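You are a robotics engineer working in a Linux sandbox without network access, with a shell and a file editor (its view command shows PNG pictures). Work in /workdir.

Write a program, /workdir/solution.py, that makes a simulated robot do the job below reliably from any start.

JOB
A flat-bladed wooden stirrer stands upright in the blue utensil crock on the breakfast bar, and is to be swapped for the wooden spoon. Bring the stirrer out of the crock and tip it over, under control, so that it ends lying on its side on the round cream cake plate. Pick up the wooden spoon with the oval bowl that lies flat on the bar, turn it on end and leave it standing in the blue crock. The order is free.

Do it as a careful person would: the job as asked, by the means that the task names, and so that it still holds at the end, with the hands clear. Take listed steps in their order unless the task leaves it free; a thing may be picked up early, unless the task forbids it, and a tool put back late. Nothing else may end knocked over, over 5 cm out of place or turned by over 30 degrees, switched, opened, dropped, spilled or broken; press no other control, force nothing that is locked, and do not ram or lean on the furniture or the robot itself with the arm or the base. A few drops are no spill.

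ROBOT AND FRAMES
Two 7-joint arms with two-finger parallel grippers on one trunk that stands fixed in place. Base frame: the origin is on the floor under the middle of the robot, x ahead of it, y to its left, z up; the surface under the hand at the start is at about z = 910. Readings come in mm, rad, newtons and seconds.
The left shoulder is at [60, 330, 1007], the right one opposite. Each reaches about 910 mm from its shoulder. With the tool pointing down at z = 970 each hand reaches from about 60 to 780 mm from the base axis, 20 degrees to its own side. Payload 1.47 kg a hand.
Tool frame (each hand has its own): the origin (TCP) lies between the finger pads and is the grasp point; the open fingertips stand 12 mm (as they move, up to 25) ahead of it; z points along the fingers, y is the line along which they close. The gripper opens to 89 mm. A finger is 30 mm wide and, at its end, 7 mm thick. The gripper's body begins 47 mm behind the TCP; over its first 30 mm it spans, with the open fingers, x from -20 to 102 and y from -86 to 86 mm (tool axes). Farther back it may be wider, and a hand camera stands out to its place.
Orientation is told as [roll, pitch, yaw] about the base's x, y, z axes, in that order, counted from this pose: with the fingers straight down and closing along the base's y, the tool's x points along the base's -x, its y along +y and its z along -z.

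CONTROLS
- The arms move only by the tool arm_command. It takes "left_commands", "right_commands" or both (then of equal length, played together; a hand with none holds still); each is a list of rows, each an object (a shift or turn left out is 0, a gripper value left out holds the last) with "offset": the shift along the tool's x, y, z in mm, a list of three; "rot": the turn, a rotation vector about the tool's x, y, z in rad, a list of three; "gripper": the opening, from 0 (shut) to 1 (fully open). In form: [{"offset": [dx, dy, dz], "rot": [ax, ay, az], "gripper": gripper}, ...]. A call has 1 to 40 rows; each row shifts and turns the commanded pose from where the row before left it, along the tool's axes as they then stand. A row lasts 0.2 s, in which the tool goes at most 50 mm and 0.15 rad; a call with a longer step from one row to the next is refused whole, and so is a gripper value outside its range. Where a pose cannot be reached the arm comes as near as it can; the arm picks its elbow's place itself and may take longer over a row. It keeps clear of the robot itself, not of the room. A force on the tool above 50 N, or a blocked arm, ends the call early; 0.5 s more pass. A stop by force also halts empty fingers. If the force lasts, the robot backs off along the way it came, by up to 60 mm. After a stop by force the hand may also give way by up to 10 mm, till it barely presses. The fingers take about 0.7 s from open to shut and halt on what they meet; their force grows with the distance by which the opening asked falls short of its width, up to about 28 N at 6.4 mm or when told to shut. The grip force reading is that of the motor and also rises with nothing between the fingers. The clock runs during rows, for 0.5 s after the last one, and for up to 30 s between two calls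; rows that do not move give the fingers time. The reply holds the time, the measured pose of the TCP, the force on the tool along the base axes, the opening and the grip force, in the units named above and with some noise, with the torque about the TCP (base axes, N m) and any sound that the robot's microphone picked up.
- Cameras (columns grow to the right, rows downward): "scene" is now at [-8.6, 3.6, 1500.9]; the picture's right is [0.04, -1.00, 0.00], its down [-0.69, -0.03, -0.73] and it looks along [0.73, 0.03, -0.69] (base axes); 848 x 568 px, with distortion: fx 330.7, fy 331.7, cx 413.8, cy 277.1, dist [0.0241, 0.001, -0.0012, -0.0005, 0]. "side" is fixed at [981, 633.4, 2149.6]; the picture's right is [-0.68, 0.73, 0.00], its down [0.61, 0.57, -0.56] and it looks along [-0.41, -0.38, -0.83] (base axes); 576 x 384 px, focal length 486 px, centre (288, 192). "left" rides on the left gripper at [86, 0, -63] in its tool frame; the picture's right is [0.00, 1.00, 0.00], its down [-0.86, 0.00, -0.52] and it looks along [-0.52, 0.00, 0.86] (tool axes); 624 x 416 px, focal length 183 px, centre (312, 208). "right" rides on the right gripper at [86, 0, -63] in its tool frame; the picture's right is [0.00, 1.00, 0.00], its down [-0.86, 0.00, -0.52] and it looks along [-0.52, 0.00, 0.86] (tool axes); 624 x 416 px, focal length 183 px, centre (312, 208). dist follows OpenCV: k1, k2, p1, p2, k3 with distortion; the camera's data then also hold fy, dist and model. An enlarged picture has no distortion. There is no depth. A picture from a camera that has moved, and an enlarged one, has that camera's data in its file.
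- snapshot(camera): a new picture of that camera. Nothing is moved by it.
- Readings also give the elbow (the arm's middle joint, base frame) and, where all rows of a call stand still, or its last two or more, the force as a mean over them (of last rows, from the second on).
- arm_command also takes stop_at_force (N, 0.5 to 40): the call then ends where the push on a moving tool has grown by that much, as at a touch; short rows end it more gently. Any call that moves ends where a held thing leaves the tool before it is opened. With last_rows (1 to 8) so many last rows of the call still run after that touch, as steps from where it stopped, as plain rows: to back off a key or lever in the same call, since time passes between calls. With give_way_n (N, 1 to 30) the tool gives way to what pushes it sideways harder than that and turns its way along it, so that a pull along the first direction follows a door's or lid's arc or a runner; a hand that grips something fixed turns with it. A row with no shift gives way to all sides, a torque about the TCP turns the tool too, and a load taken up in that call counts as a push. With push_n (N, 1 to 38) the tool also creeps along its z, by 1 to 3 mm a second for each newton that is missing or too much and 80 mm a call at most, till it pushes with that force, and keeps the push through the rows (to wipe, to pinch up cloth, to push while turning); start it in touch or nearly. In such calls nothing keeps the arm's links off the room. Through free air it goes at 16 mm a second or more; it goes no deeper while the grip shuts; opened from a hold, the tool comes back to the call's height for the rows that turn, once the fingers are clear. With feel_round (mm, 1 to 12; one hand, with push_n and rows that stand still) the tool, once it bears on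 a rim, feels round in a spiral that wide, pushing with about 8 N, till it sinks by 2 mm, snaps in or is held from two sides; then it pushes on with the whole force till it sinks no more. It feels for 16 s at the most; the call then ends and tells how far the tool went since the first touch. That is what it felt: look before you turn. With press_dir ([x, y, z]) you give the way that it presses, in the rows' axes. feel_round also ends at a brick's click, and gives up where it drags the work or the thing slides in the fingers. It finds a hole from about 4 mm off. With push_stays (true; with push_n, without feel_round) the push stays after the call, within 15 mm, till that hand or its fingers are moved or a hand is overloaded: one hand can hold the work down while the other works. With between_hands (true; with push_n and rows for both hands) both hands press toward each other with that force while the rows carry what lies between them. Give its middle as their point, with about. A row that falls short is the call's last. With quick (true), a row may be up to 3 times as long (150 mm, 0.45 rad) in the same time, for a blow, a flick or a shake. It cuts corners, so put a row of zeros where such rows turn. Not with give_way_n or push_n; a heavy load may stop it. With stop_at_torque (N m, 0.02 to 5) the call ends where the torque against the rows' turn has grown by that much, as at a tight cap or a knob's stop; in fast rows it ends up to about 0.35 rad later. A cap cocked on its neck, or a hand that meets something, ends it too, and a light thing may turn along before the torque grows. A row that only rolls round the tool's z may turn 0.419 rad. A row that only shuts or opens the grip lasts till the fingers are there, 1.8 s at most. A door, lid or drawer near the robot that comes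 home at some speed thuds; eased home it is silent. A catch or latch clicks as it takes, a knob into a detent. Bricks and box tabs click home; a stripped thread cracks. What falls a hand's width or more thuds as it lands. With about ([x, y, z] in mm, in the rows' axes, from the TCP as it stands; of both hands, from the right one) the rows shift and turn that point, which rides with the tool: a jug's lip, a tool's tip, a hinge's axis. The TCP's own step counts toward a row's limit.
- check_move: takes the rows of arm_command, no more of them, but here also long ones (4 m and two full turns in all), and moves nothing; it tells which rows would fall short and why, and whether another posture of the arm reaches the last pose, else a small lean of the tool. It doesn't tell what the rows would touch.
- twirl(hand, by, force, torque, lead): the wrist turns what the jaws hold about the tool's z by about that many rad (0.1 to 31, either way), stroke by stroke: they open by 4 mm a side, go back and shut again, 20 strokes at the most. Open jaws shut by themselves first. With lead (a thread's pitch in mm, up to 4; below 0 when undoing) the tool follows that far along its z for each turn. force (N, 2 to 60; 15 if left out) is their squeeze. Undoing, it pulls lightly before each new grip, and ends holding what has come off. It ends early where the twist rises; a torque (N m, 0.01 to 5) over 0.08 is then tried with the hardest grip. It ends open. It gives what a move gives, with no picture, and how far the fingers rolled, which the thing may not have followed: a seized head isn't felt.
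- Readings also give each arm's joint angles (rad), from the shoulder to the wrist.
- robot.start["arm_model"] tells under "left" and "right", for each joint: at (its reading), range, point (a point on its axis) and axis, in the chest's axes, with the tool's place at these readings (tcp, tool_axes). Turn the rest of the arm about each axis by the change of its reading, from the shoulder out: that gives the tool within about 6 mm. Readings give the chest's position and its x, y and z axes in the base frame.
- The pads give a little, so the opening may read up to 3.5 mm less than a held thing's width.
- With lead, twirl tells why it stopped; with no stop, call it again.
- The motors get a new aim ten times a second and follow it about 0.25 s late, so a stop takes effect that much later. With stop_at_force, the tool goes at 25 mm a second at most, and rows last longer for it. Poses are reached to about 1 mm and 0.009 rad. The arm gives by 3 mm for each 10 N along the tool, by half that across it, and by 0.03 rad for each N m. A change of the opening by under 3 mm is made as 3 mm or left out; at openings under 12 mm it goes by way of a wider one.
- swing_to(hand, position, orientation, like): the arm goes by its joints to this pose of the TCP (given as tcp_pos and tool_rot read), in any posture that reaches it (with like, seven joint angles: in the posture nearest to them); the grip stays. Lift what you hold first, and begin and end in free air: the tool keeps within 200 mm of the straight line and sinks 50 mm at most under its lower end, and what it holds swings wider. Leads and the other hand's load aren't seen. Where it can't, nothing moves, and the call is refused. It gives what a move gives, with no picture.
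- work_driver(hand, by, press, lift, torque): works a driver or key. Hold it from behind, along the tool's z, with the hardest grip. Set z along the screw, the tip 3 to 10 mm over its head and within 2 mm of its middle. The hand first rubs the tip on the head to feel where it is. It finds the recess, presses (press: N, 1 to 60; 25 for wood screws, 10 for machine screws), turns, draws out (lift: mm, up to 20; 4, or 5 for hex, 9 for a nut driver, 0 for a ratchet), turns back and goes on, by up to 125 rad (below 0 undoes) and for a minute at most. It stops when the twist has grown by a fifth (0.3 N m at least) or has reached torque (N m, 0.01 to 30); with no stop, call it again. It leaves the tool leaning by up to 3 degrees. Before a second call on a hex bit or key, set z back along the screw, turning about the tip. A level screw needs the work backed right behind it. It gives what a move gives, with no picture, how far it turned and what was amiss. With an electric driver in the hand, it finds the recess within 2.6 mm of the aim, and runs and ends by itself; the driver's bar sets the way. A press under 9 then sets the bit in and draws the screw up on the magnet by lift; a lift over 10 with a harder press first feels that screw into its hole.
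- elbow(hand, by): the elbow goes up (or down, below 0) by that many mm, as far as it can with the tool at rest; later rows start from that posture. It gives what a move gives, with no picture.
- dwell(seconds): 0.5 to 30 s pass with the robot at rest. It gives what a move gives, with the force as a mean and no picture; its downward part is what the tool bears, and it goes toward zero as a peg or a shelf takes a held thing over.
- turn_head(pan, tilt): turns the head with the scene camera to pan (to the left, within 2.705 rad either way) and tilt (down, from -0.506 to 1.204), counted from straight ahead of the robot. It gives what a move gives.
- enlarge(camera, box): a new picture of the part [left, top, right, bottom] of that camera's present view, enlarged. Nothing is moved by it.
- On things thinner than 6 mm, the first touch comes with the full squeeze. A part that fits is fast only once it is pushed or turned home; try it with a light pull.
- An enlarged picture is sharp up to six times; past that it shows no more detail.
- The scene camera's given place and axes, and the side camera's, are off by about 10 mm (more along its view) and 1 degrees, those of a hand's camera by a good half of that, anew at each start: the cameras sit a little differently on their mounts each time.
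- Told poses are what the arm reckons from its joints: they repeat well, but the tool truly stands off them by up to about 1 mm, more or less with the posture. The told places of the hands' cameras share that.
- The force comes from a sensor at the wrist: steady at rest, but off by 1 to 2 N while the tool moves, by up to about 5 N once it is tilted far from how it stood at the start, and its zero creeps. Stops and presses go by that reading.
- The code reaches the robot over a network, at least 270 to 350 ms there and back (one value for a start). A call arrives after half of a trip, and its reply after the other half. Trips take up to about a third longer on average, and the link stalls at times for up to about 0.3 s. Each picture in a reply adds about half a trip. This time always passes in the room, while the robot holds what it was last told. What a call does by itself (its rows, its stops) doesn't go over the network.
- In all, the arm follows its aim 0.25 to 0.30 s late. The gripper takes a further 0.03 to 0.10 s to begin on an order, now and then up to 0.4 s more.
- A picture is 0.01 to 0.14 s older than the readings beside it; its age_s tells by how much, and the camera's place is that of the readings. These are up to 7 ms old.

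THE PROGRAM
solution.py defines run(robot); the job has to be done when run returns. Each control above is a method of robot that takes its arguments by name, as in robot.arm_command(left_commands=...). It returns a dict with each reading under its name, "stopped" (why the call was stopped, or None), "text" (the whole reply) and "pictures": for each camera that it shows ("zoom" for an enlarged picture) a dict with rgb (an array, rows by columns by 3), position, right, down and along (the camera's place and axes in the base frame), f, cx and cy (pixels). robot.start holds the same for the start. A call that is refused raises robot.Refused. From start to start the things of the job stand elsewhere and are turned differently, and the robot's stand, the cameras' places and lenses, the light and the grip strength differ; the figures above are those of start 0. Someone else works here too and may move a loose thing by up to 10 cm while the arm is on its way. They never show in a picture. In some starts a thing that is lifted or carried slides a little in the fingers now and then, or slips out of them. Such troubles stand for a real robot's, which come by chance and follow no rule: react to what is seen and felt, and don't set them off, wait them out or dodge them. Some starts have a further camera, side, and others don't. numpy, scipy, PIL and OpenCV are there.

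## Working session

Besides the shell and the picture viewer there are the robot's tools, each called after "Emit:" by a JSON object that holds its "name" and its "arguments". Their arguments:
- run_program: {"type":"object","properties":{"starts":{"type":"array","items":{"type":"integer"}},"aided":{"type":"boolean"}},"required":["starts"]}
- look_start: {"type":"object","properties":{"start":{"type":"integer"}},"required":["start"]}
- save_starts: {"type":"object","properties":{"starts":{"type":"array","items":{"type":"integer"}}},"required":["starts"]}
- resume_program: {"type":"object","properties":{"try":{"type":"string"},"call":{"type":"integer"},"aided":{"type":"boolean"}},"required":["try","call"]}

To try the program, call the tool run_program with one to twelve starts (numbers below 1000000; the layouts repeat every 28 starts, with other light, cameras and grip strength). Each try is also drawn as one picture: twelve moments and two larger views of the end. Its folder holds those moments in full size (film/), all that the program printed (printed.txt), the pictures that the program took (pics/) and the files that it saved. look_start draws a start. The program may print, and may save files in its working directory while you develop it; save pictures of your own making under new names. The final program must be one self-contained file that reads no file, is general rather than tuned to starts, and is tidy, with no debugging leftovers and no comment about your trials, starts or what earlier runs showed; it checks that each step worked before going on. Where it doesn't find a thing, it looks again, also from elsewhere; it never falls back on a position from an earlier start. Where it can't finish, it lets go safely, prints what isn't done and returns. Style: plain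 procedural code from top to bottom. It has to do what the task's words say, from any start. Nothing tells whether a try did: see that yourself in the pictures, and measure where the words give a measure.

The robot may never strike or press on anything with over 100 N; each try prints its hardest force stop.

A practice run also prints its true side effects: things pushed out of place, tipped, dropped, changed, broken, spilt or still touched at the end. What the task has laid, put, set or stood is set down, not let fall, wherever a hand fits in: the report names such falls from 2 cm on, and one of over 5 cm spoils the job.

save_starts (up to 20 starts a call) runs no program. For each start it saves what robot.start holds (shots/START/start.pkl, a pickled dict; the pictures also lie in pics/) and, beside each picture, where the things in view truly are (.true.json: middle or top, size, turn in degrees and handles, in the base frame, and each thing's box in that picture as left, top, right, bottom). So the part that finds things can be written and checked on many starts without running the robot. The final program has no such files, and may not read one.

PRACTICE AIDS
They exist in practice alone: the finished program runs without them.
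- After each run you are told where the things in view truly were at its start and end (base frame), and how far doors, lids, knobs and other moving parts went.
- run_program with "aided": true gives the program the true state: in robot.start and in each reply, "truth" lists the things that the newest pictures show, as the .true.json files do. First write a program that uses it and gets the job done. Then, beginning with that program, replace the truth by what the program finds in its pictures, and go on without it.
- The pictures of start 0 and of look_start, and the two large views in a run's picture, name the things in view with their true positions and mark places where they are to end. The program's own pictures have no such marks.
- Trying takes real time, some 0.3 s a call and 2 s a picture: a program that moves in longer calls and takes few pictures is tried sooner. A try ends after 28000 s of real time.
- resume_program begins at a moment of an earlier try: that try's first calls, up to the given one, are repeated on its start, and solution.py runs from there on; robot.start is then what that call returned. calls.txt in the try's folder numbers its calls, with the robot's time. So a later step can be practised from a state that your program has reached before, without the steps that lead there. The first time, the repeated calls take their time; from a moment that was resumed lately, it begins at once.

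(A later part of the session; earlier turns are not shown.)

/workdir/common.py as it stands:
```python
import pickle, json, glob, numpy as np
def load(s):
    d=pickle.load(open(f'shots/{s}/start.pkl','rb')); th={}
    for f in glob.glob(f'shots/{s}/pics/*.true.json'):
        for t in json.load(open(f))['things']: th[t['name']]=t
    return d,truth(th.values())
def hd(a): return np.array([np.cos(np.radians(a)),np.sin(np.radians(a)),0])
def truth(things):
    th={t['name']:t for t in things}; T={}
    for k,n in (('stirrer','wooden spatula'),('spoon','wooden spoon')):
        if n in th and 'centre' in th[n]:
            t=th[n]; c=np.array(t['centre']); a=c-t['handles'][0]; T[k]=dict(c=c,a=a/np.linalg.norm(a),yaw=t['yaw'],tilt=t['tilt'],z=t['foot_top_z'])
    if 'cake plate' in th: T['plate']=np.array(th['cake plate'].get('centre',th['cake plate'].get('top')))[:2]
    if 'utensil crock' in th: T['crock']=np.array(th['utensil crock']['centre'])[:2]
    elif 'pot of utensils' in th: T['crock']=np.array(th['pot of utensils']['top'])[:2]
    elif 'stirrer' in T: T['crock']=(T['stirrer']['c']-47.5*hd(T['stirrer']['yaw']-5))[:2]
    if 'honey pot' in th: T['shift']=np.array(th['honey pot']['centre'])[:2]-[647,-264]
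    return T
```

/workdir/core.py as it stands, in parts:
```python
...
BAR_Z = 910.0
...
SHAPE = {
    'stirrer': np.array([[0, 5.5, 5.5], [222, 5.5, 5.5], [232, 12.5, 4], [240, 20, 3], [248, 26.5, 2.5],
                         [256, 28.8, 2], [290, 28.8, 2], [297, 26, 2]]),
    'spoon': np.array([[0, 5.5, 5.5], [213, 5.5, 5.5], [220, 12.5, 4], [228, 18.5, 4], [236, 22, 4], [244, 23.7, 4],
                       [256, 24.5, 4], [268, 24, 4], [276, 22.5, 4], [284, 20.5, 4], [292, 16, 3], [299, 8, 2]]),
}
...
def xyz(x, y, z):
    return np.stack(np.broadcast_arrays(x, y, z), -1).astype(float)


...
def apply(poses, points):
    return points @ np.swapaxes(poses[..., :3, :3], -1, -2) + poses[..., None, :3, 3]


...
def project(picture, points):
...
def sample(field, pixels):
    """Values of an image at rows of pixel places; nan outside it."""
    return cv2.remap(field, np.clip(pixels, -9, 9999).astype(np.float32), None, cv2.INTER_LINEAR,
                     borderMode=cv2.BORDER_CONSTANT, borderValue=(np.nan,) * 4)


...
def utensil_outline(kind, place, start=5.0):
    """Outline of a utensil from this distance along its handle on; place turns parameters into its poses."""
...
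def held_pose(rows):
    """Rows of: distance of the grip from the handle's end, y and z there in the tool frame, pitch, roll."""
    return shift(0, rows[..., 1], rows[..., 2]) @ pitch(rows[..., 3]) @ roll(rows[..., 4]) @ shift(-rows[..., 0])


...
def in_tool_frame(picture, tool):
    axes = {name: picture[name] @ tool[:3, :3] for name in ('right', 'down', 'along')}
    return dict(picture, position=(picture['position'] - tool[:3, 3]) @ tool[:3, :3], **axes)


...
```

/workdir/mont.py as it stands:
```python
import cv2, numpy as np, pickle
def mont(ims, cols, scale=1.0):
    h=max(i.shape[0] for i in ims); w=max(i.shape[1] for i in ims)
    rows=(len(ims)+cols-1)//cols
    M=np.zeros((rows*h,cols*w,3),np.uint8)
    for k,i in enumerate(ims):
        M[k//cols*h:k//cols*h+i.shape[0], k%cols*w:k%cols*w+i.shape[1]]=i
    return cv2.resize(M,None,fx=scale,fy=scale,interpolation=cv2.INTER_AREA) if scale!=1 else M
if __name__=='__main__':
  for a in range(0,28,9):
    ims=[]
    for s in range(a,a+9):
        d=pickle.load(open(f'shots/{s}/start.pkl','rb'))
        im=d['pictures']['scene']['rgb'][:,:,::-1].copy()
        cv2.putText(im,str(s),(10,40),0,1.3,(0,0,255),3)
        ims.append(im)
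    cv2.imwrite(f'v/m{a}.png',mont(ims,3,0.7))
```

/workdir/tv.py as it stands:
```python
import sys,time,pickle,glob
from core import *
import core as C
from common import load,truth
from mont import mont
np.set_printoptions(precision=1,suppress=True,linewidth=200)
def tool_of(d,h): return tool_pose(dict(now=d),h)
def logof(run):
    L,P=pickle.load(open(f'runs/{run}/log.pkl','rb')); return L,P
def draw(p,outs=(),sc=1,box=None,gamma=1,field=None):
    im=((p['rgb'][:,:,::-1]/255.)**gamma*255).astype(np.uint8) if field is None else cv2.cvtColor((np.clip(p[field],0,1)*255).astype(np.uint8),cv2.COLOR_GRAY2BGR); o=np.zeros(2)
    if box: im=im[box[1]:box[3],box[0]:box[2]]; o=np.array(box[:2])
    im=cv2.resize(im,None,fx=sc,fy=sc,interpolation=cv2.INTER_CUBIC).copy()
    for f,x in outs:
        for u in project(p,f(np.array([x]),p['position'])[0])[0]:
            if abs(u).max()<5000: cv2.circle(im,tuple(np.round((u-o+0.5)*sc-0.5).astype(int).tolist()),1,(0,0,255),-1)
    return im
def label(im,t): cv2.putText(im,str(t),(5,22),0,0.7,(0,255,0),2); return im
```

View /workdir/v/a.png

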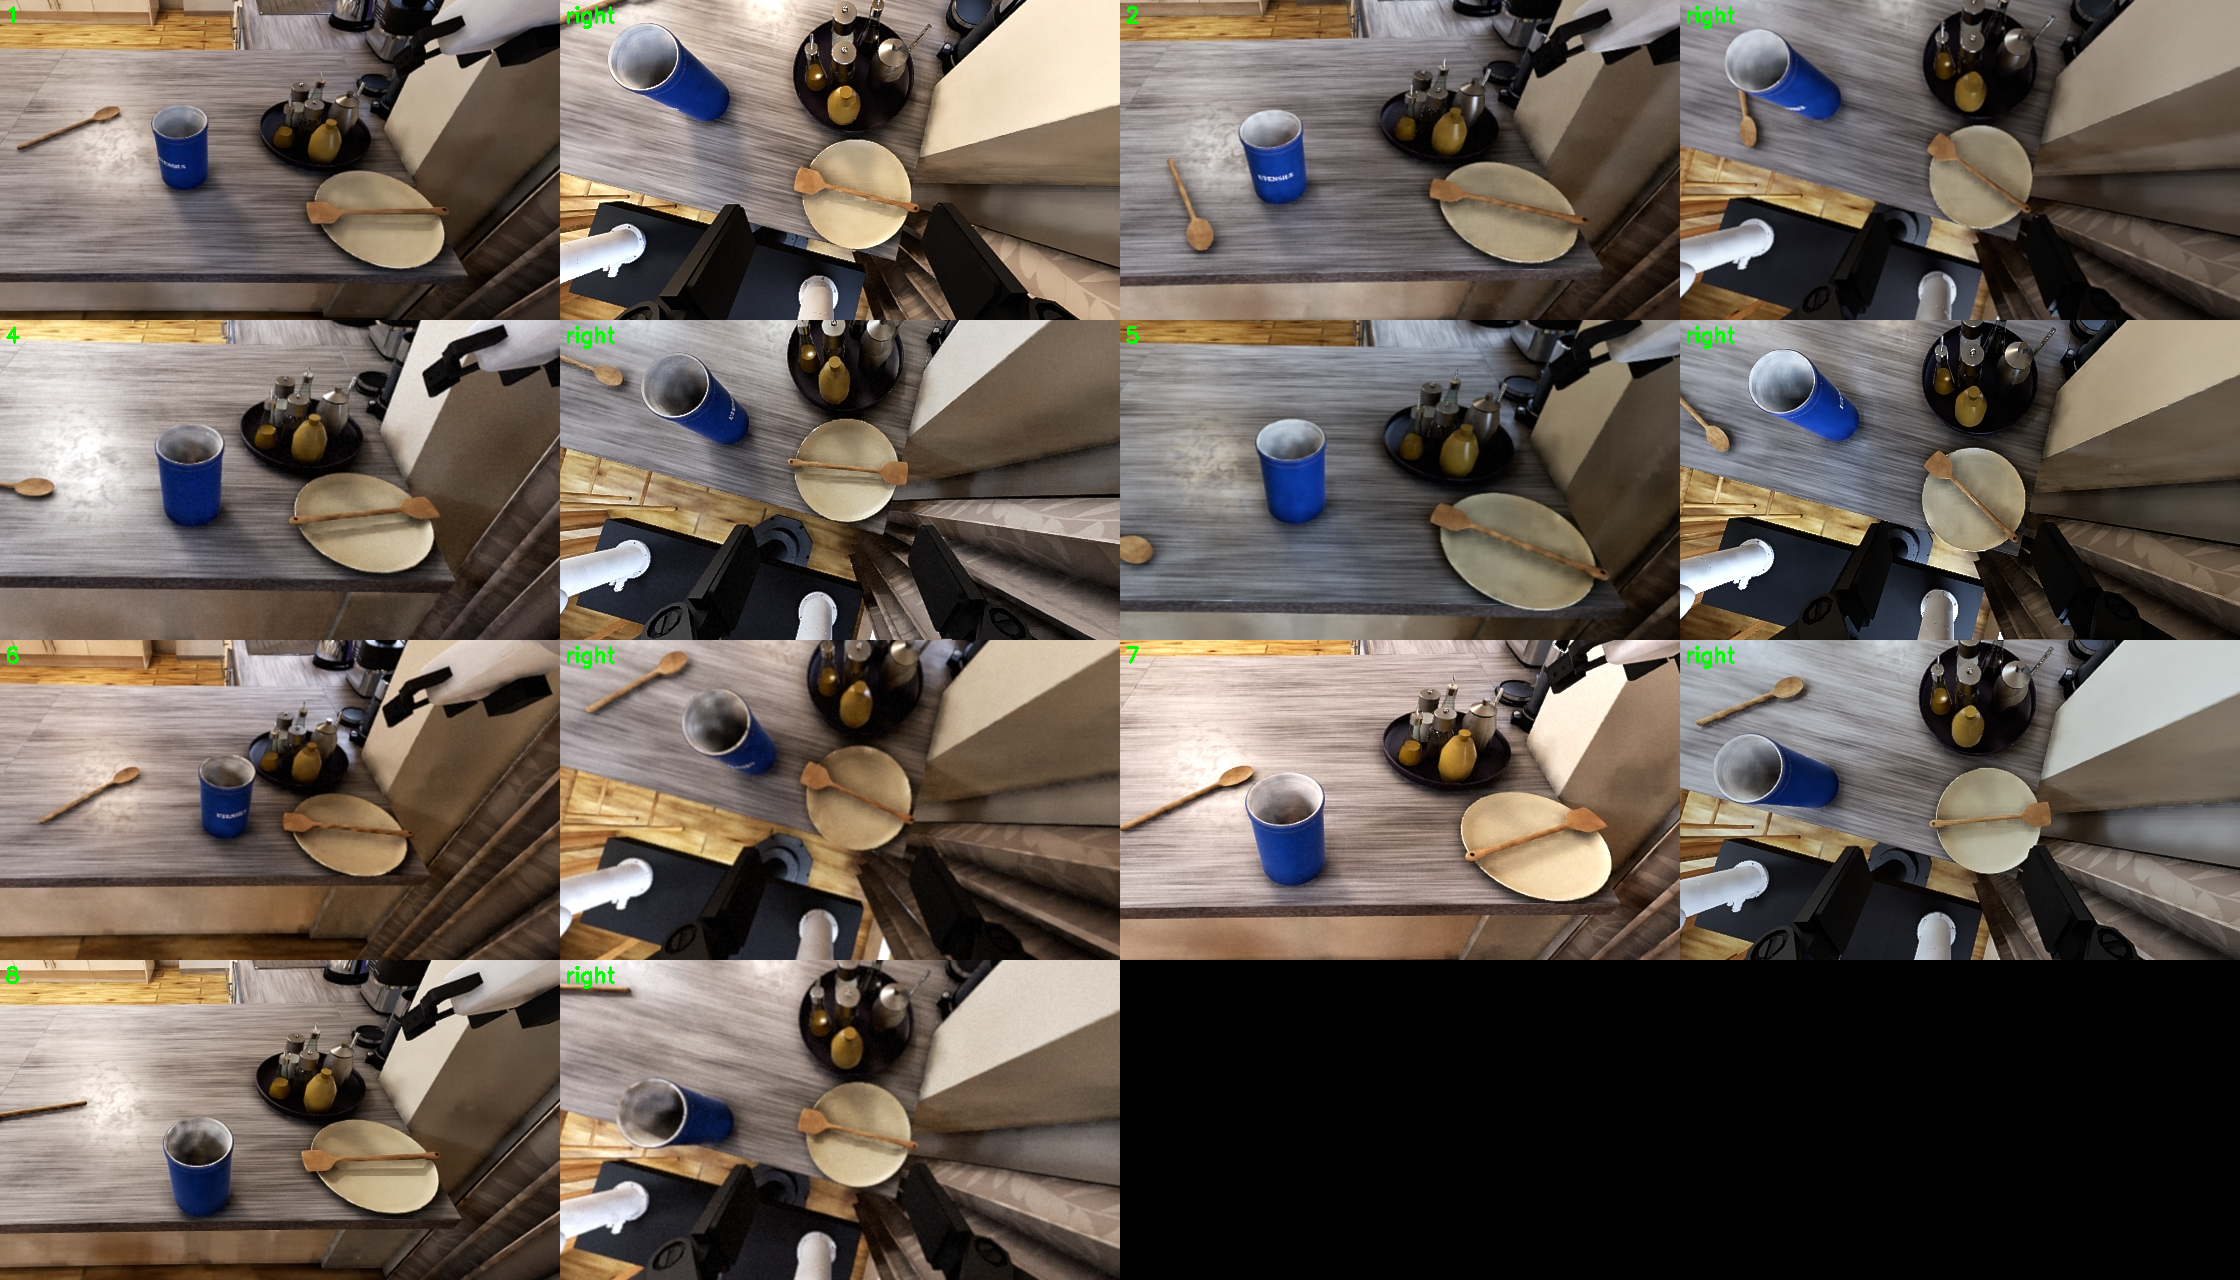

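```bash
cd /workdir && cat > t5.py <<'EOF'
exec(open('tv.py').read())
def normed(picture):
    rgb = picture['rgb'].astype(np.float32)
    x, y = np.meshgrid(np.arange(380, 950, 12), np.arange(-150, 650, 12))
    bar = sample(rgb, project(picture, xyz(x, y, BAR_Z))).reshape(-1, 3)
    bar = bar[np.isfinite(bar[:, 0])]
    bar = (bar if len(bar) > 100 else rgb.reshape(-1, 3)) + 1
    bar = bar[bar.mean(1) >= np.percentile(bar.mean(1), 30)]
    return rgb/(np.median(bar / bar.mean(1, keepdims=True), 0) * np.median(bar.mean(1)))
ims=[]
for s,idx in ((4,16),(7,16),(6,18),(5,18)):
    L,P=logof(f'010_start{s}')
    p=P[idx]; r=normed(p); R,G,B=np.moveaxis(np.log(r+0.15),-1,0)
    box=(200,100,760,420) if p['camera']=='scene' else (40,40,600,360)
    p['a']=(R-G)/0.6+0.2; p['b']=(G-B)/1.0+0.2; p['c']=((R-G)-0.4*(G-B))/0.3+0.3
    ims+=[draw(p,box=box)]+[draw(p,box=box,field=f) for f in 'abc']
cv2.imwrite('v/a.png',mont(ims,4,0.9))
L,P=logof('010_start4'); print(P[16]['truth'])
print([(i,p['camera'],p['state']['kind'],p['state']['holder']) for i,p in enumerate(P[:24])])
EOF
python t5.py
```

```text
[{'name': 'wooden spatula', 'centre': [518.0, -298.0, 933.0], 'size': [297.0, 57.0, 11.0], 'yaw': -81.0, 'tilt': 9, 'foot_top_z': [920.0, 945.0], 'handles': [[508.0, -238.0, 934.0]]}, {'name': 'cake plate', 'centre': [515.0, -295.0, 919.0], 'size': [262.0, 255.0, 19.0], 'yaw': 180.0, 'tilt': 0, 'foot_top_z': [910.0, 929.0]}, {'name': 'wooden spoon', 'centre': [606.0, 485.0, 918.0], 'size': [299.0, 48.0, 16.0], 'yaw': -96.0, 'tilt': 0, 'foot_top_z': [910.0, 926.0], 'handles': [[613.0, 544.0, 916.0]]}, {'name': 'honey pot', 'centre': [697.0, -214.0, 975.0], 'size': [72.0, 72.0, 120.0], 'yaw': 180.0, 'tilt': 0, 'foot_top_z': [915.0, 1035.0]}]
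[(0, 'left', None, None), (1, 'right', None, None), (2, 'scene', None, None), (3, 'left', None, None), (4, 'right', None, None), (5, 'right', None, None), (6, 'scene', None, None), (7, 'left', None, None), (8, 'right', None, None), (9, 'scene', None, None), (10, 'left', None, None), (11, 'right', 'stirrer', 'right'), (12, 'right', 'stirrer', 'right'), (13, 'right', 'stirrer', 'right'), (14, 'right', 'stirrer', 'right'), (15, 'right', 'stirrer', 'right'), (16, 'scene', 'stirrer', None), (17, 'left', 'stirrer', None), (18, 'right', 'stirrer', None), (19, 'scene', 'stirrer', None), (20, 'scene', 'stirrer', None), (21, 'scene', 'stirrer', None), (22, 'left', 'stirrer', None), (23, 'right', 'stirrer', None)]
```

View /workdir/v/a.png

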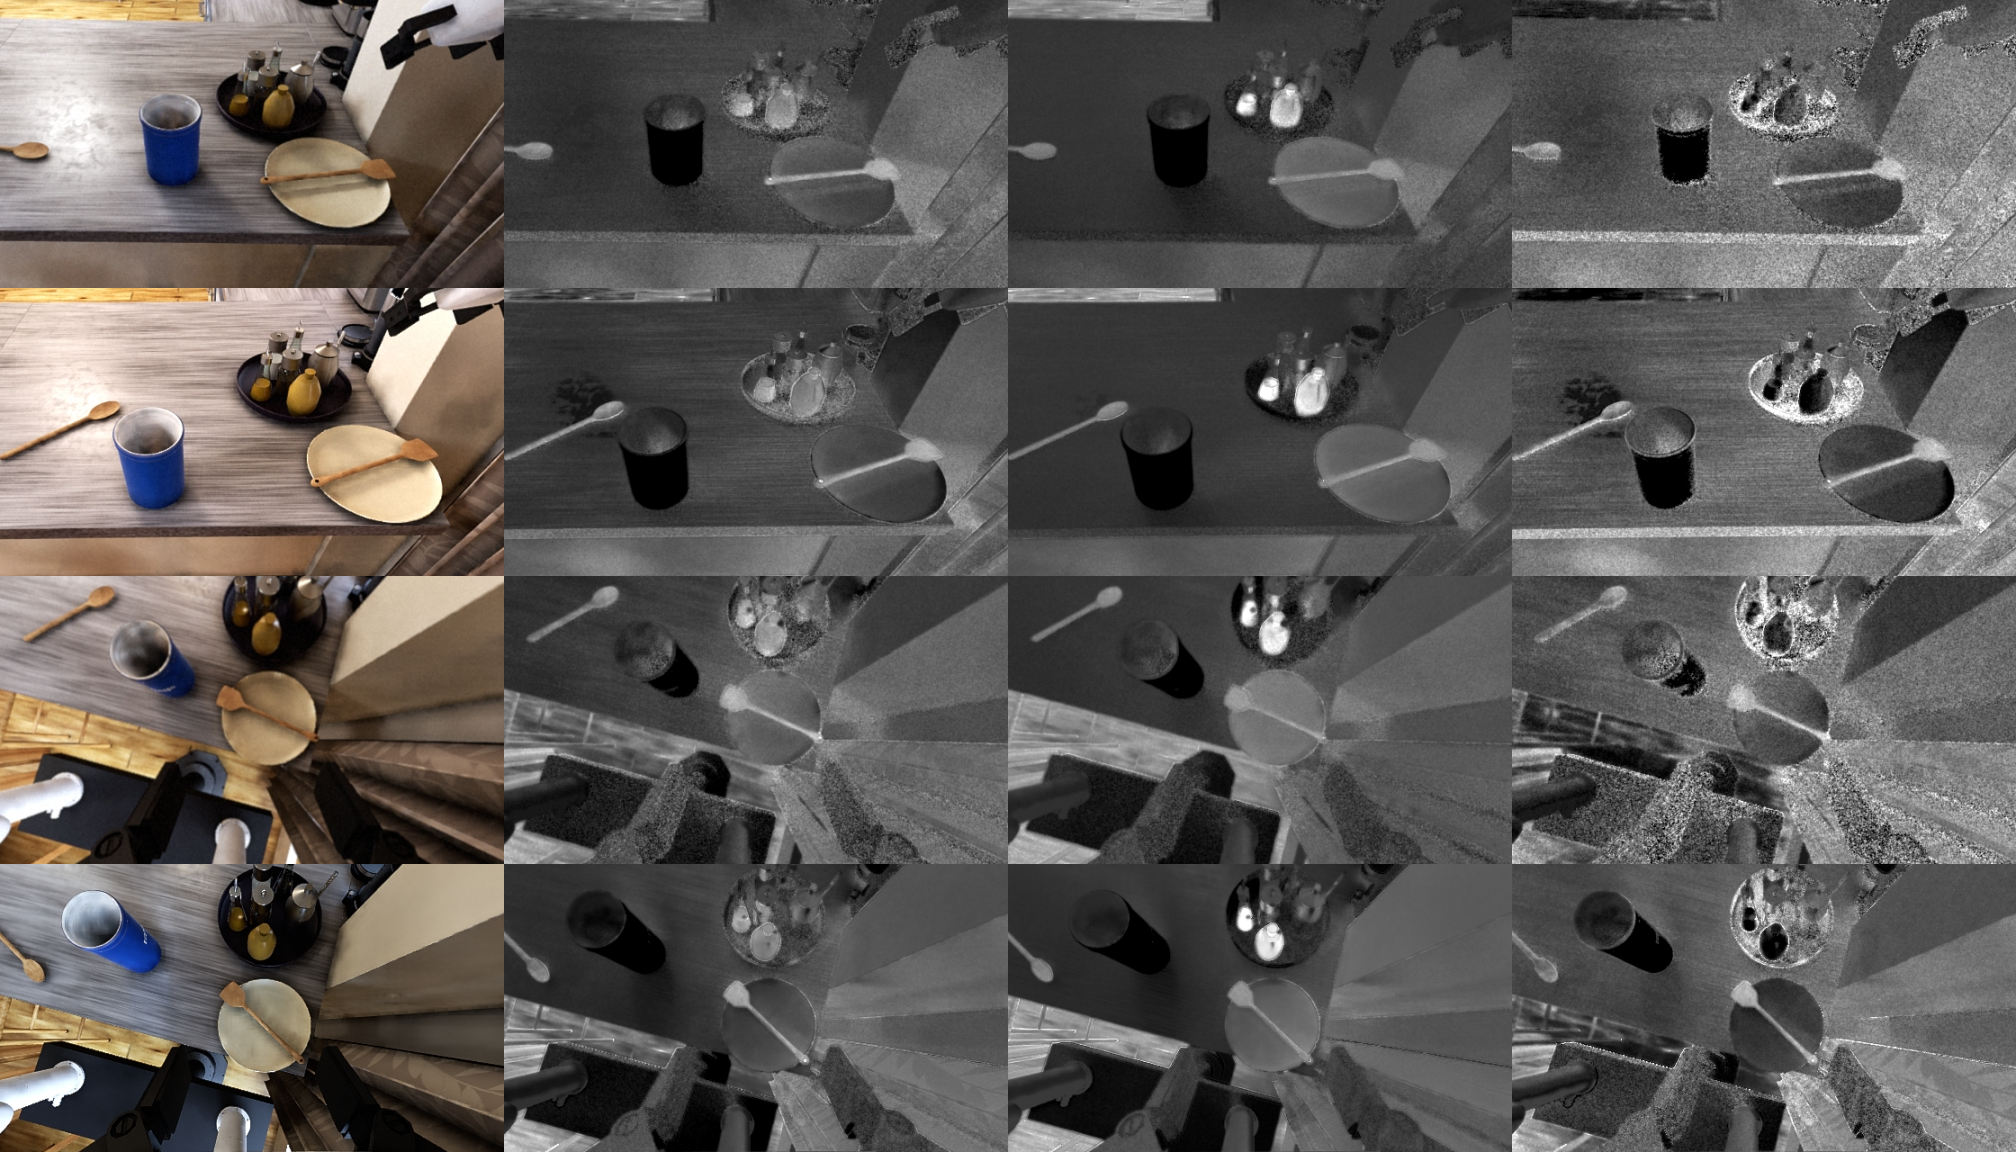

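```bash
cd /workdir && cat > t6.py <<'EOF'
exec(open('tv.py').read())
exec(open('t5.py').read().split('ims=[]')[0].split('\n',1)[1])
S={k:[] for k in ('stirrer','spoon','plate','honey','held','floor')}
for run in sorted(glob.glob('runs/009*')+glob.glob('runs/010*')):
    L,P=logof(run[5:])
    for p in P[:30]:
        if not p['truth']: continue
        T=truth(p['truth']); r=cv2.GaussianBlur(normed(p),(0,0),0.7); lg=np.log(r+0.2)
        def add(k,pts):
            v=sample(lg,project(p,np.array(pts,float))[None])[0]; v=v[np.isfinite(v[:,0])]
            S[k]+=list(np.c_[v[:,0]-v[:,1],v[:,1]-v[:,2],v.mean(1)])
        g=np.array([[x,y,0] for x in (-8,0,8) for y in (-8,0,8)])
        if p['camera']!='scene' or 1:
            for k in ('stirrer','spoon'):
                if k in T: add('held' if p['state']['holder']==p['camera'] and p['state']['kind']==k else k,T[k]['c']+112*T[k]['a']+g)
        if p['state']['holder'] is None and tool_of(p['now'],'right')[2,3]>1250 and p['camera']!='left':
            if 'plate' in T: add('plate',np.r_[T['plate'],920]+g*9)
            if 'shift' in T: add('honey',np.r_[T['shift']+[647,-264],975]+g*1.5)
            if p['camera']=='right': add('floor',np.r_[230,200,0]+g*8)
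im=np.full((900,1500,3),255,np.uint8)
for (k,v),c in zip(S.items(),[(0,0,255),(255,0,0),(0,180,0),(0,200,200),(255,0,255),(0,0,0)]):
    v=np.array(v); print(k,len(v),np.round(np.percentile(v,[10,30,50,70,90],axis=0).T,2).tolist())
    for a,b,l in v: cv2.circle(im,(int(100+b*1000),int(800-a*1000)),1,c,-1)
for t in np.arange(0,1.4,0.1): cv2.line(im,(int(100+t*1000),0),(int(100+t*1000),900),(200,200,200)); cv2.line(im,(0,int(800-t*1000)),(1500,int(800-t*1000)),(200,200,200))
cv2.imwrite('v/a.png',im)
EOF
python t6.py
```

```text
stirrer 1610 [[0.11, 0.2, 0.25, 0.27, 0.28], [0.17, 0.29, 0.33, 0.36, 0.38], [-0.57, -0.33, -0.22, -0.14, 0.09]]
spoon 2002 [[0.12, 0.16, 0.19, 0.21, 0.23], [0.22, 0.28, 0.31, 0.32, 0.34], [-0.17, -0.04, 0.02, 0.06, 0.12]]
plate 765 [[0.02, 0.03, 0.05, 0.07, 0.13], [0.13, 0.15, 0.17, 0.19, 0.26], [-0.23, -0.01, 0.09, 0.16, 0.22]]
honey 765 [[0.13, 0.16, 0.18, 0.19, 0.21], [0.45, 0.55, 0.59, 0.62, 0.67], [-0.64, -0.53, -0.43, -0.35, -0.21]]
held 567 [[0.19, 0.23, 0.24, 0.25, 0.29], [0.28, 0.33, 0.35, 0.36, 0.41], [-0.37, -0.27, -0.12, 0.0, 0.1]]
floor 369 [[-0.02, 0.01, 0.02, 0.04, 0.18], [-0.05, -0.02, -0.0, 0.02, 0.36], [-0.64, -0.32, -0.18, -0.11, -0.05]]
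```

View /workdir/v/a.png

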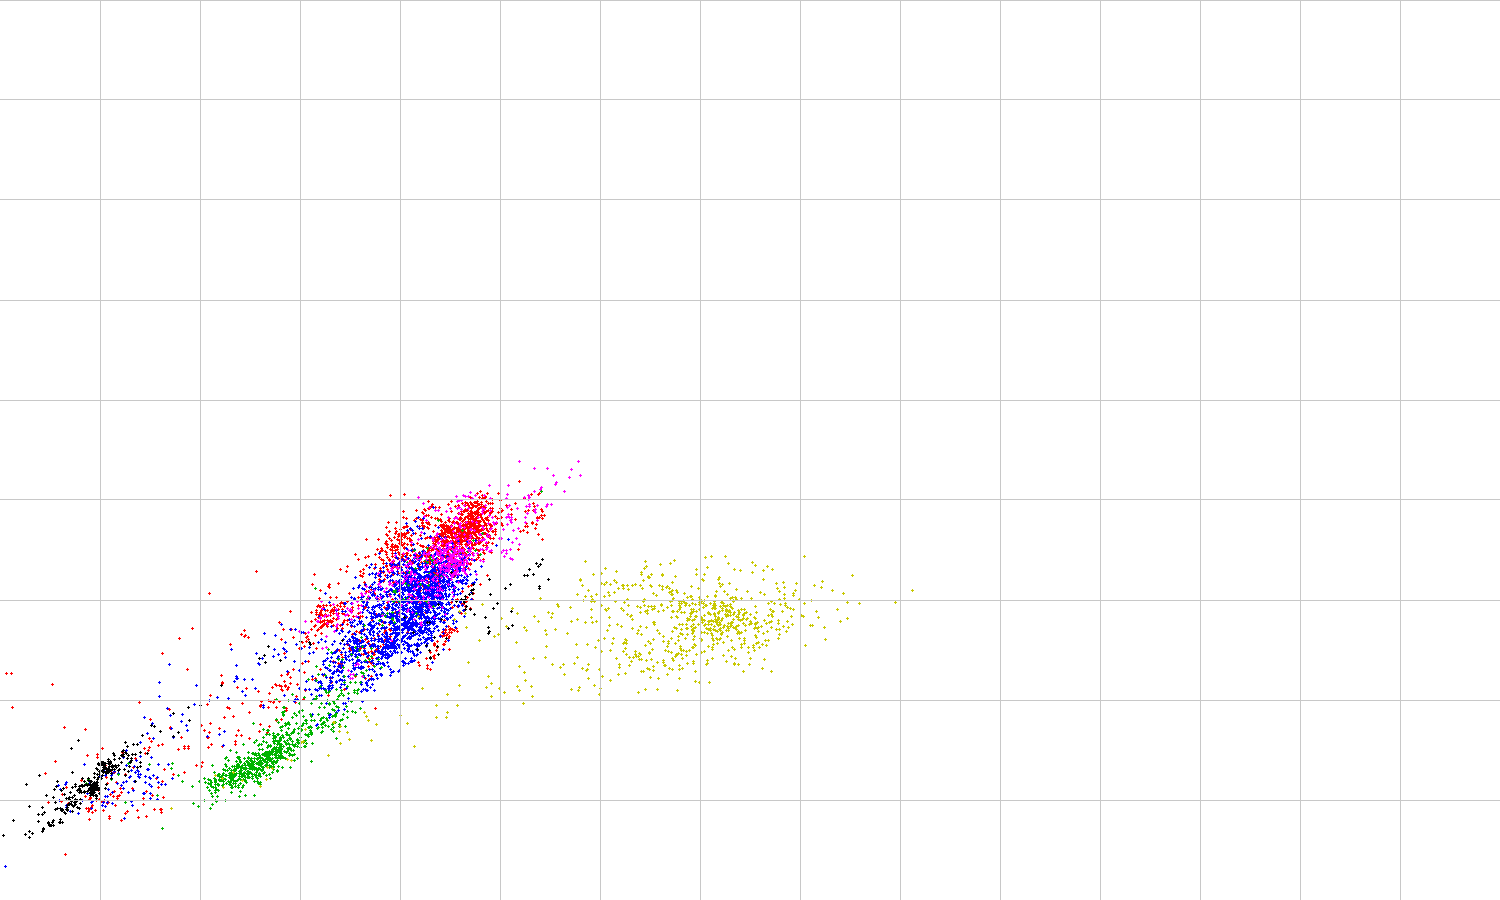

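```bash
cd /workdir && cat > t7.py <<'EOF'
exec(open('tv.py').read())
def true_pose(T,k):
    return T[k]['c']-T[k]['a']*149, T[k]['a']
def true_grip(p):
    k=p['state']['kind']; T=truth(p['truth']); 
    if k not in T: return None
    m=np.linalg.inv(tool_of(p['now'],p['camera'])); e,a=true_pose(T,k); e=apply(m,e[None])[0]; a=m[:3,:3]@a
    s=-e[0]/a[0]; g=e+s*a
    return np.array([s,g[1],g[2],-np.degrees(np.arcsin(a[2])),np.degrees(np.arcsin(a[1]))])
if __name__=='__main__':
  ims=[]
  for run in sorted(glob.glob('runs/009*')+glob.glob('runs/010*')):
    L,P=logof(run[5:]); n=0
    for i,p in enumerate(P):
        if p['state']['holder']==p['camera'] and not (run.endswith('3') and i>12):
            f=[l for l in L if l[1]==[i] and l[2]=='wood']
            if not f: continue
            print(run[5:],i,p['state']['kind'],'prior',p['state']['grip'],'true',true_grip(p),'fit',f[0][4][0],round(f[0][4][1],2))
            if p['state']['kind']=='spoon' and run[-1] in '1258' and run[7]=='0':
                q=in_tool_frame(p,tool_of(p['now'],p['camera'])); ims.append(label(draw(q,[(utensil_outline('spoon',held_pose),f[0][4][0])]),run[5:]))
  cv2.imwrite('v/a.png',mont(ims,3))
EOF
python t7.py
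```

```text
009_start0 11 stirrer prior [200.    0.   12.    8.2  44.1] true [207.8   0.1  11.    7.    0.4] fit [206.9  -0.2   9.3   6.4  40.8] 0.5
009_start0 12 stirrer prior [206.9  -0.2   9.3   6.4  40.8] true [207.4  -0.2  10.5   6.9  -0.1] fit [204.7   0.8  10.7   9.9  38.7] 0.42
009_start0 14 stirrer prior [204.7   0.8  10.7   9.9  38.7] true [207.3   1.    9.8   7.6   0.9] fit [205.2   0.7  11.3   9.9  38.8] 0.43
009_start0 25 spoon prior [191.1   0.   19.   -0.1   0. ] true [190.8   0.7  16.5   2.4   0.5] fit [191.3   0.3  19.2   1.7   2.7] 0.77
009_start0 26 spoon prior [191.3   0.3  19.2   1.7   2.7] true [196.1   1.8  17.7   2.8   1. ] fit [195.9  -0.8  15.9   1.   -5.1] 0.63
009_start0 29 spoon prior [195.9  -0.8  15.9   1.   -5.1] true [195.4   0.3  17.2   2.8  -0. ] fit [195.6  -0.8  15.5   1.   -4.3] 0.63
009_start9 17 stirrer prior [200.    0.   12.    0.    7.6] true [196.1   0.1  14.   -1.4   0.1] fit [196.6   0.5  17.3   7.6  14.7] 0.41
009_start9 18 stirrer prior [196.6   0.5  17.3   7.6  14.7] true [196.8  -0.3  14.2  -1.5   0. ] fit [196.8   0.8  21.7   6.2   3. ] 0.55
009_start9 20 stirrer prior [196.8   0.8  21.7   6.2   3. ] true [196.3   1.   13.6  -1.3   0.6] fit [196.4   1.1  21.4   6.2   3.9] 0.53
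009_start9 31 spoon prior [191.9   0.   19.   -0.1   0. ] true [192.    0.8  17.1   1.1   0.4] fit [192.2  -0.5  20.3   2.8   8.1] 0.66
009_start9 32 spoon prior [192.2  -0.5  20.3   2.8   8.1] true [190.7   0.5  17.9   0.8   0.4] fit [192.6  -0.6  18.6   3.    9.2] 0.58
009_start9 35 spoon prior [192.6  -0.6  18.6   3.    9.2] true [190.6  -0.2  16.5   1.7   0.2] fit [192.3  -0.5  18.2   3.2  12. ] 0.58
010_start1 11 stirrer prior [200.    0.   12.    7.8 -13.2] true [200.1  -0.2   6.3   6.8   0.1] fit [200.1   0.1  11.2   8.2 -16.8] 0.38
010_start1 12 stirrer prior [200.1   0.1  11.2   8.2 -16.8] true [198.9   1.5   8.5   5.3   0.9] fit [200.1   1.1   6.6   4.6 -14.6] 0.46
010_start1 14 stirrer prior [200.1   1.1   6.6   4.6 -14.6] true [199.3   0.1   7.7   5.6  -0. ] fit [199.7   1.3   9.    6.7 -13.7] 0.43
010_start1 30 spoon prior [191.8   0.   19.   -5.1   0. ] true [193.8   0.5  20.9  -4.5   0.2] fit [194.5  -0.5  28.    0.7 -11.5] 0.65
010_start1 31 spoon prior [194.5  -0.5  28.    0.7 -11.5] true [194.2   1.1  22.1  -5.4   0.9] fit [195.   -0.5  27.4   0.8  -8.9] 0.52
010_start1 34 spoon prior [195.   -0.5  27.4   0.8  -8.9] true [193.9  -0.2  22.   -5.    0. ] fit [195.   -0.6  27.5   0.8  -9.3] 0.5
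010_start2 11 stirrer prior [200.    0.   12.    0.2  10.8] true [198.   -0.3  10.6  -0.6  -0.7] fit [197.5   0.4  13.3   2.2   4.6] 0.57
010_start2 12 stirrer prior [197.5   0.4  13.3   2.2   4.6] true [197.4   0.4   9.7  -0.1   0. ] fit [197.2   1.4  12.8   2.5   7.7] 0.61
010_start2 14 stirrer prior [197.2   1.4  12.8   2.5   7.7] true [197.9   1.   11.   -0.5   0.6] fit [197.1   1.6  12.6   2.4   7.8] 0.56
010_start2 29 spoon prior [191.8   0.   19.   -0.1   0. ] true [194.2   1.   16.4   1.6   0.7] fit [192.4  -0.6  18.4   1.4   3.6] 0.78
010_start2 30 spoon prior [192.4  -0.6  18.4   1.4   3.6] true [192.8  -0.1  18.1   0.2  -0.2] fit [191.4  -0.3  18.    1.6   0.5] 0.53
010_start2 33 spoon prior [191.4  -0.3  18.    1.6   0.5] true [193.5   1.1  16.6   0.7   0.3] fit [192.4  -0.5  17.1   1.7   0.2] 0.52
010_start3 11 stirrer prior [200.    0.   12.    8.3  -9.3] true [197.9   1.   11.1   5.8   0.5] fit [196.1   0.4   8.2   5.4 -11.7] 0.55
010_start3 12 stirrer prior [196.1   0.4   8.2   5.4 -11.7] true [197.9   1.   11.1   5.8   0.5] fit [196.1   0.3   9.8   6.8 -12.9] 0.55
010_start4 11 stirrer prior [200.    0.   12.    0.    8.8] true [199.2   0.5   9.   -2.3  -0.1] fit [198.7   0.4  11.    1.   12.2] 0.6
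010_start4 12 stirrer prior [198.7   0.4  11.    1.   12.2] true [198.8   1.4   8.8  -2.3   0.8] fit [200.1   0.9  13.1   2.7  13.8] 0.47
010_start4 14 stirrer prior [200.1   0.9  13.1   2.7  13.8] true [198.    0.8   7.5  -1.6   0.3] fit [199.5   0.6  12.9   2.8  12.5] 0.43
010_start5 11 stirrer prior [200.    0.   12.   16.    5.4] true [198.5   0.8  10.5  15.1  -0.1] fit [197.    0.   12.   17.3   9.6] 0.42
010_start5 12 stirrer prior [197.    0.   12.   17.3   9.6] true [198.    0.5  10.8  15.1   0.1] fit [198.2   1.9   6.8  15.1  11. ] 0.33
010_start5 14 stirrer prior [198.2   1.9   6.8  15.1  11. ] true [198.7   0.2  10.8  14.9  -0.1] fit [198.    0.7   7.2  14.7   6. ] 0.35
010_start5 35 spoon prior [192.2   0.   19.    0.    0. ] true [191.2   0.3  17.    1.8   0.9] fit [192.6  -0.4  19.    1.4   5.2] 0.76
010_start5 36 spoon prior [192.6  -0.4  19.    1.4   5.2] true [193.6  -0.5  17.5   1.1  -0.2] fit [193.5  -1.   15.4   2.   -5.5] 0.41
010_start5 39 spoon prior [193.5  -1.   15.4   2.   -5.5] true [192.9  -0.8  16.1   2.2  -0.3] fit [192.6  -1.1  15.8   1.8  -2.9] 0.42
010_start6 11 stirrer prior [200.    0.   12.    8.3 -14.6] true [198.5  -1.3  13.5   8.    0.1] fit [195.7   0.2  15.1  10.1  -6.2] 0.61
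010_start6 12 stirrer prior [195.7   0.2  15.1  10.1  -6.2] true [197.    0.2  14.2   7.8   0.4] fit [196.3   0.4  11.7   7.8  -6.7] 0.52
010_start6 14 stirrer prior [196.3   0.4  11.7   7.8  -6.7] true [196.8  -0.2  12.6   8.    0.3] fit [195.8   0.   10.9   7.6  -7. ] 0.5
010_start7 11 stirrer prior [200.    0.   12.    0.1   2.6] true [202.3   1.7   6.2  -0.5   0.8] fit [201.4  -0.8   8.1   1.3  -2.6] 0.62
010_start7 12 stirrer prior [201.4  -0.8   8.1   1.3  -2.6] true [203.6  -0.7   9.5   2.9  -0. ] fit [202.6  -1.   10.5   6.7  -0.1] 0.52
010_start7 14 stirrer prior [202.6  -1.   10.5   6.7  -0.1] true [203.3  -1.    8.8   3.6   0.1] fit [204.5  -1.3  14.    9.4   0.1] 0.41
010_start8 11 stirrer prior [200.    0.   12.    0.1 -12.3] true [199.   -0.    7.7   0.4   0.5] fit [199.3  -1.1  12.    4.2 -15. ] 0.64
010_start8 12 stirrer prior [199.3  -1.1  12.    4.2 -15. ] true [199.4  -0.5   6.8   0.2   0.1] fit [199.5  -0.9  11.2   4.2 -12.5] 0.55
010_start8 14 stirrer prior [199.5  -0.9  11.2   4.2 -12.5] true [198.9  -0.3   7.2   0.1  -0.1] fit [198.8  -0.7  10.7   4.1 -12.5] 0.51
010_start8 45 spoon prior [191.6   0.   19.   -0.1   0. ] true [193.2   0.6  16.1   0.5   0.3] fit [195.1   0.3  23.7   6.2   2. ] 0.55
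010_start8 46 spoon prior [195.1   0.3  23.7   6.2   2. ] true [193.6   0.9  16.8   0.6   0.7] fit [197.6   0.8  26.    8.9   2.3] 0.44
010_start8 49 spoon prior [197.6   0.8  26.    8.9   2.3] true [196.2   1.7  17.2   1.1   1. ] fit [199.4   0.5  22.9   7.4   2.4] 0.42
```

View /workdir/v/a.png

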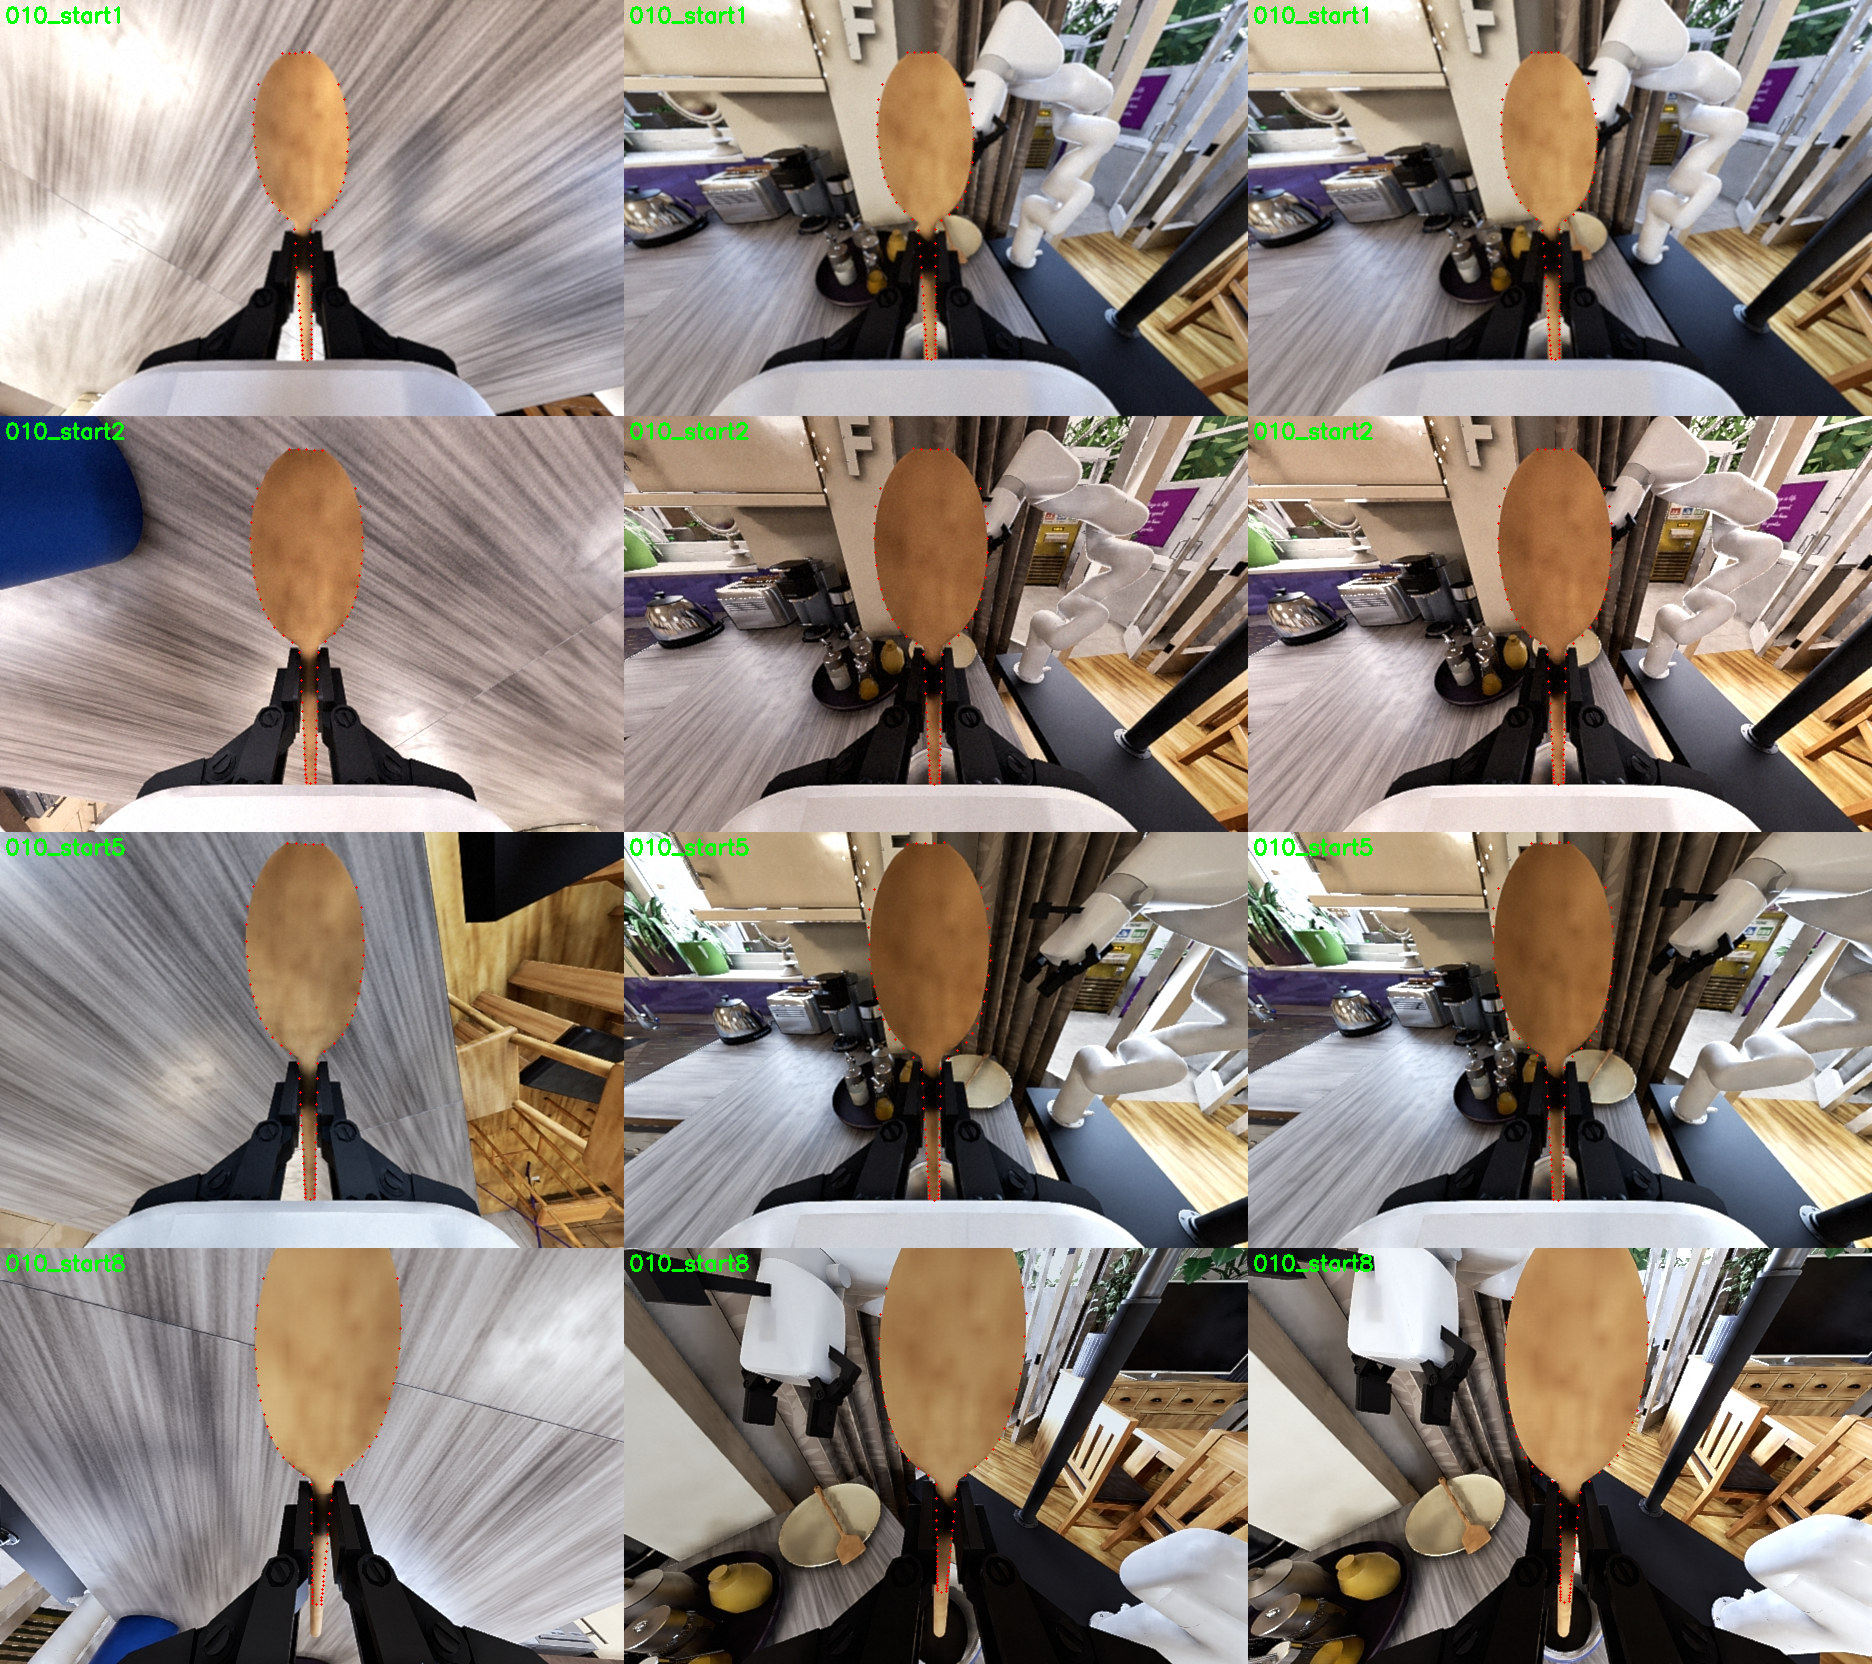

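```bash
cd /workdir && cat > t8.py <<'EOF'
exec(open('t7.py').read().split("if __name__")[0])
ims={'stirrer':[],'spoon':[]}
u,v=np.meshgrid(np.arange(310,190,-0.5),np.arange(-40,40,0.5),indexing='ij')
for run in sorted(glob.glob('runs/009*')+glob.glob('runs/010*')):
    L,P=logof(run[5:]); seen=set()
    for i,p in enumerate(P):
        k=p['state']['kind']
        if p['state']['holder']==p['camera'] and k not in seen:
            f=[l for l in L if l[1]==[i] and l[2]=='wood']
            if not f: continue
            seen.add(k); g=true_grip(p); row=np.r_[g[0],f[0][4][0][1],g[2:4],f[0][4][0][4]]
            q=in_tool_frame(p,tool_of(p['now'],p['camera']))
            pts=apply(held_pose(row),xyz(u,v,0).reshape(-1,3)).reshape(u.shape+(3,))
            im=np.nan_to_num(sample(p['rgb'].astype(np.float32),project(q,pts)))[:,:,::-1].astype(np.uint8).copy()
            sh=SHAPE[k]
            for s in np.arange(195,sh[-1,0]+0.1,2):
                for sg in (-1,1): cv2.circle(im,(int(round((sg*np.interp(s,sh[:,0],sh[:,1])+40)*2)),int(round((310-s)*2))),0,(255,0,0),-1)
            cv2.line(im,(60,int((310-sh[-1,0])*2)),(100,int((310-sh[-1,0])*2)),(255,0,0))
            ims[k].append(im)
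cv2.imwrite('v/a.png',mont(ims['stirrer']+ims['spoon'],8,1.5))
fs=[]
for s in range(40):
    d,T=load(s); fs.append([d['pictures'][c]['f']/d['pictures'][c]['rgb'].shape[1] for c in ('scene','left','right')])
print(np.sort(np.degrees(np.arctan(0.5/np.array(fs))),0).T)
EOF
python t8.py
```

```text
[[43.9 44.2 45.  45.1 45.2 45.4 46.3 46.5 47.2 47.3 47.3 48.  48.5 48.9 48.9 49.2 49.3 49.4 49.6 49.9 50.  50.2 50.4 50.7 50.7 51.3 51.6 51.6 51.7 52.  52.  52.2 52.6 52.6 52.8 52.9 53.  53.1 53.2
  53.3]
 [59.6 59.6 59.6 59.6 59.6 59.6 59.6 59.6 59.6 59.6 59.6 59.6 59.6 59.6 59.6 59.6 59.6 59.6 59.6 59.6 59.6 59.6 59.6 59.6 59.6 59.6 59.6 59.6 59.6 59.6 59.6 59.6 59.6 59.6 59.6 59.6 59.6 59.6 59.6
  59.6]
 [59.6 59.6 59.6 59.6 59.6 59.6 59.6 59.6 59.6 59.6 59.6 59.6 59.6 59.6 59.6 59.6 59.6 59.6 59.6 59.6 59.6 59.6 59.6 59.6 59.6 59.6 59.6 59.6 59.6 59.6 59.6 59.6 59.6 59.6 59.6 59.6 59.6 59.6 59.6
  59.6]]
```

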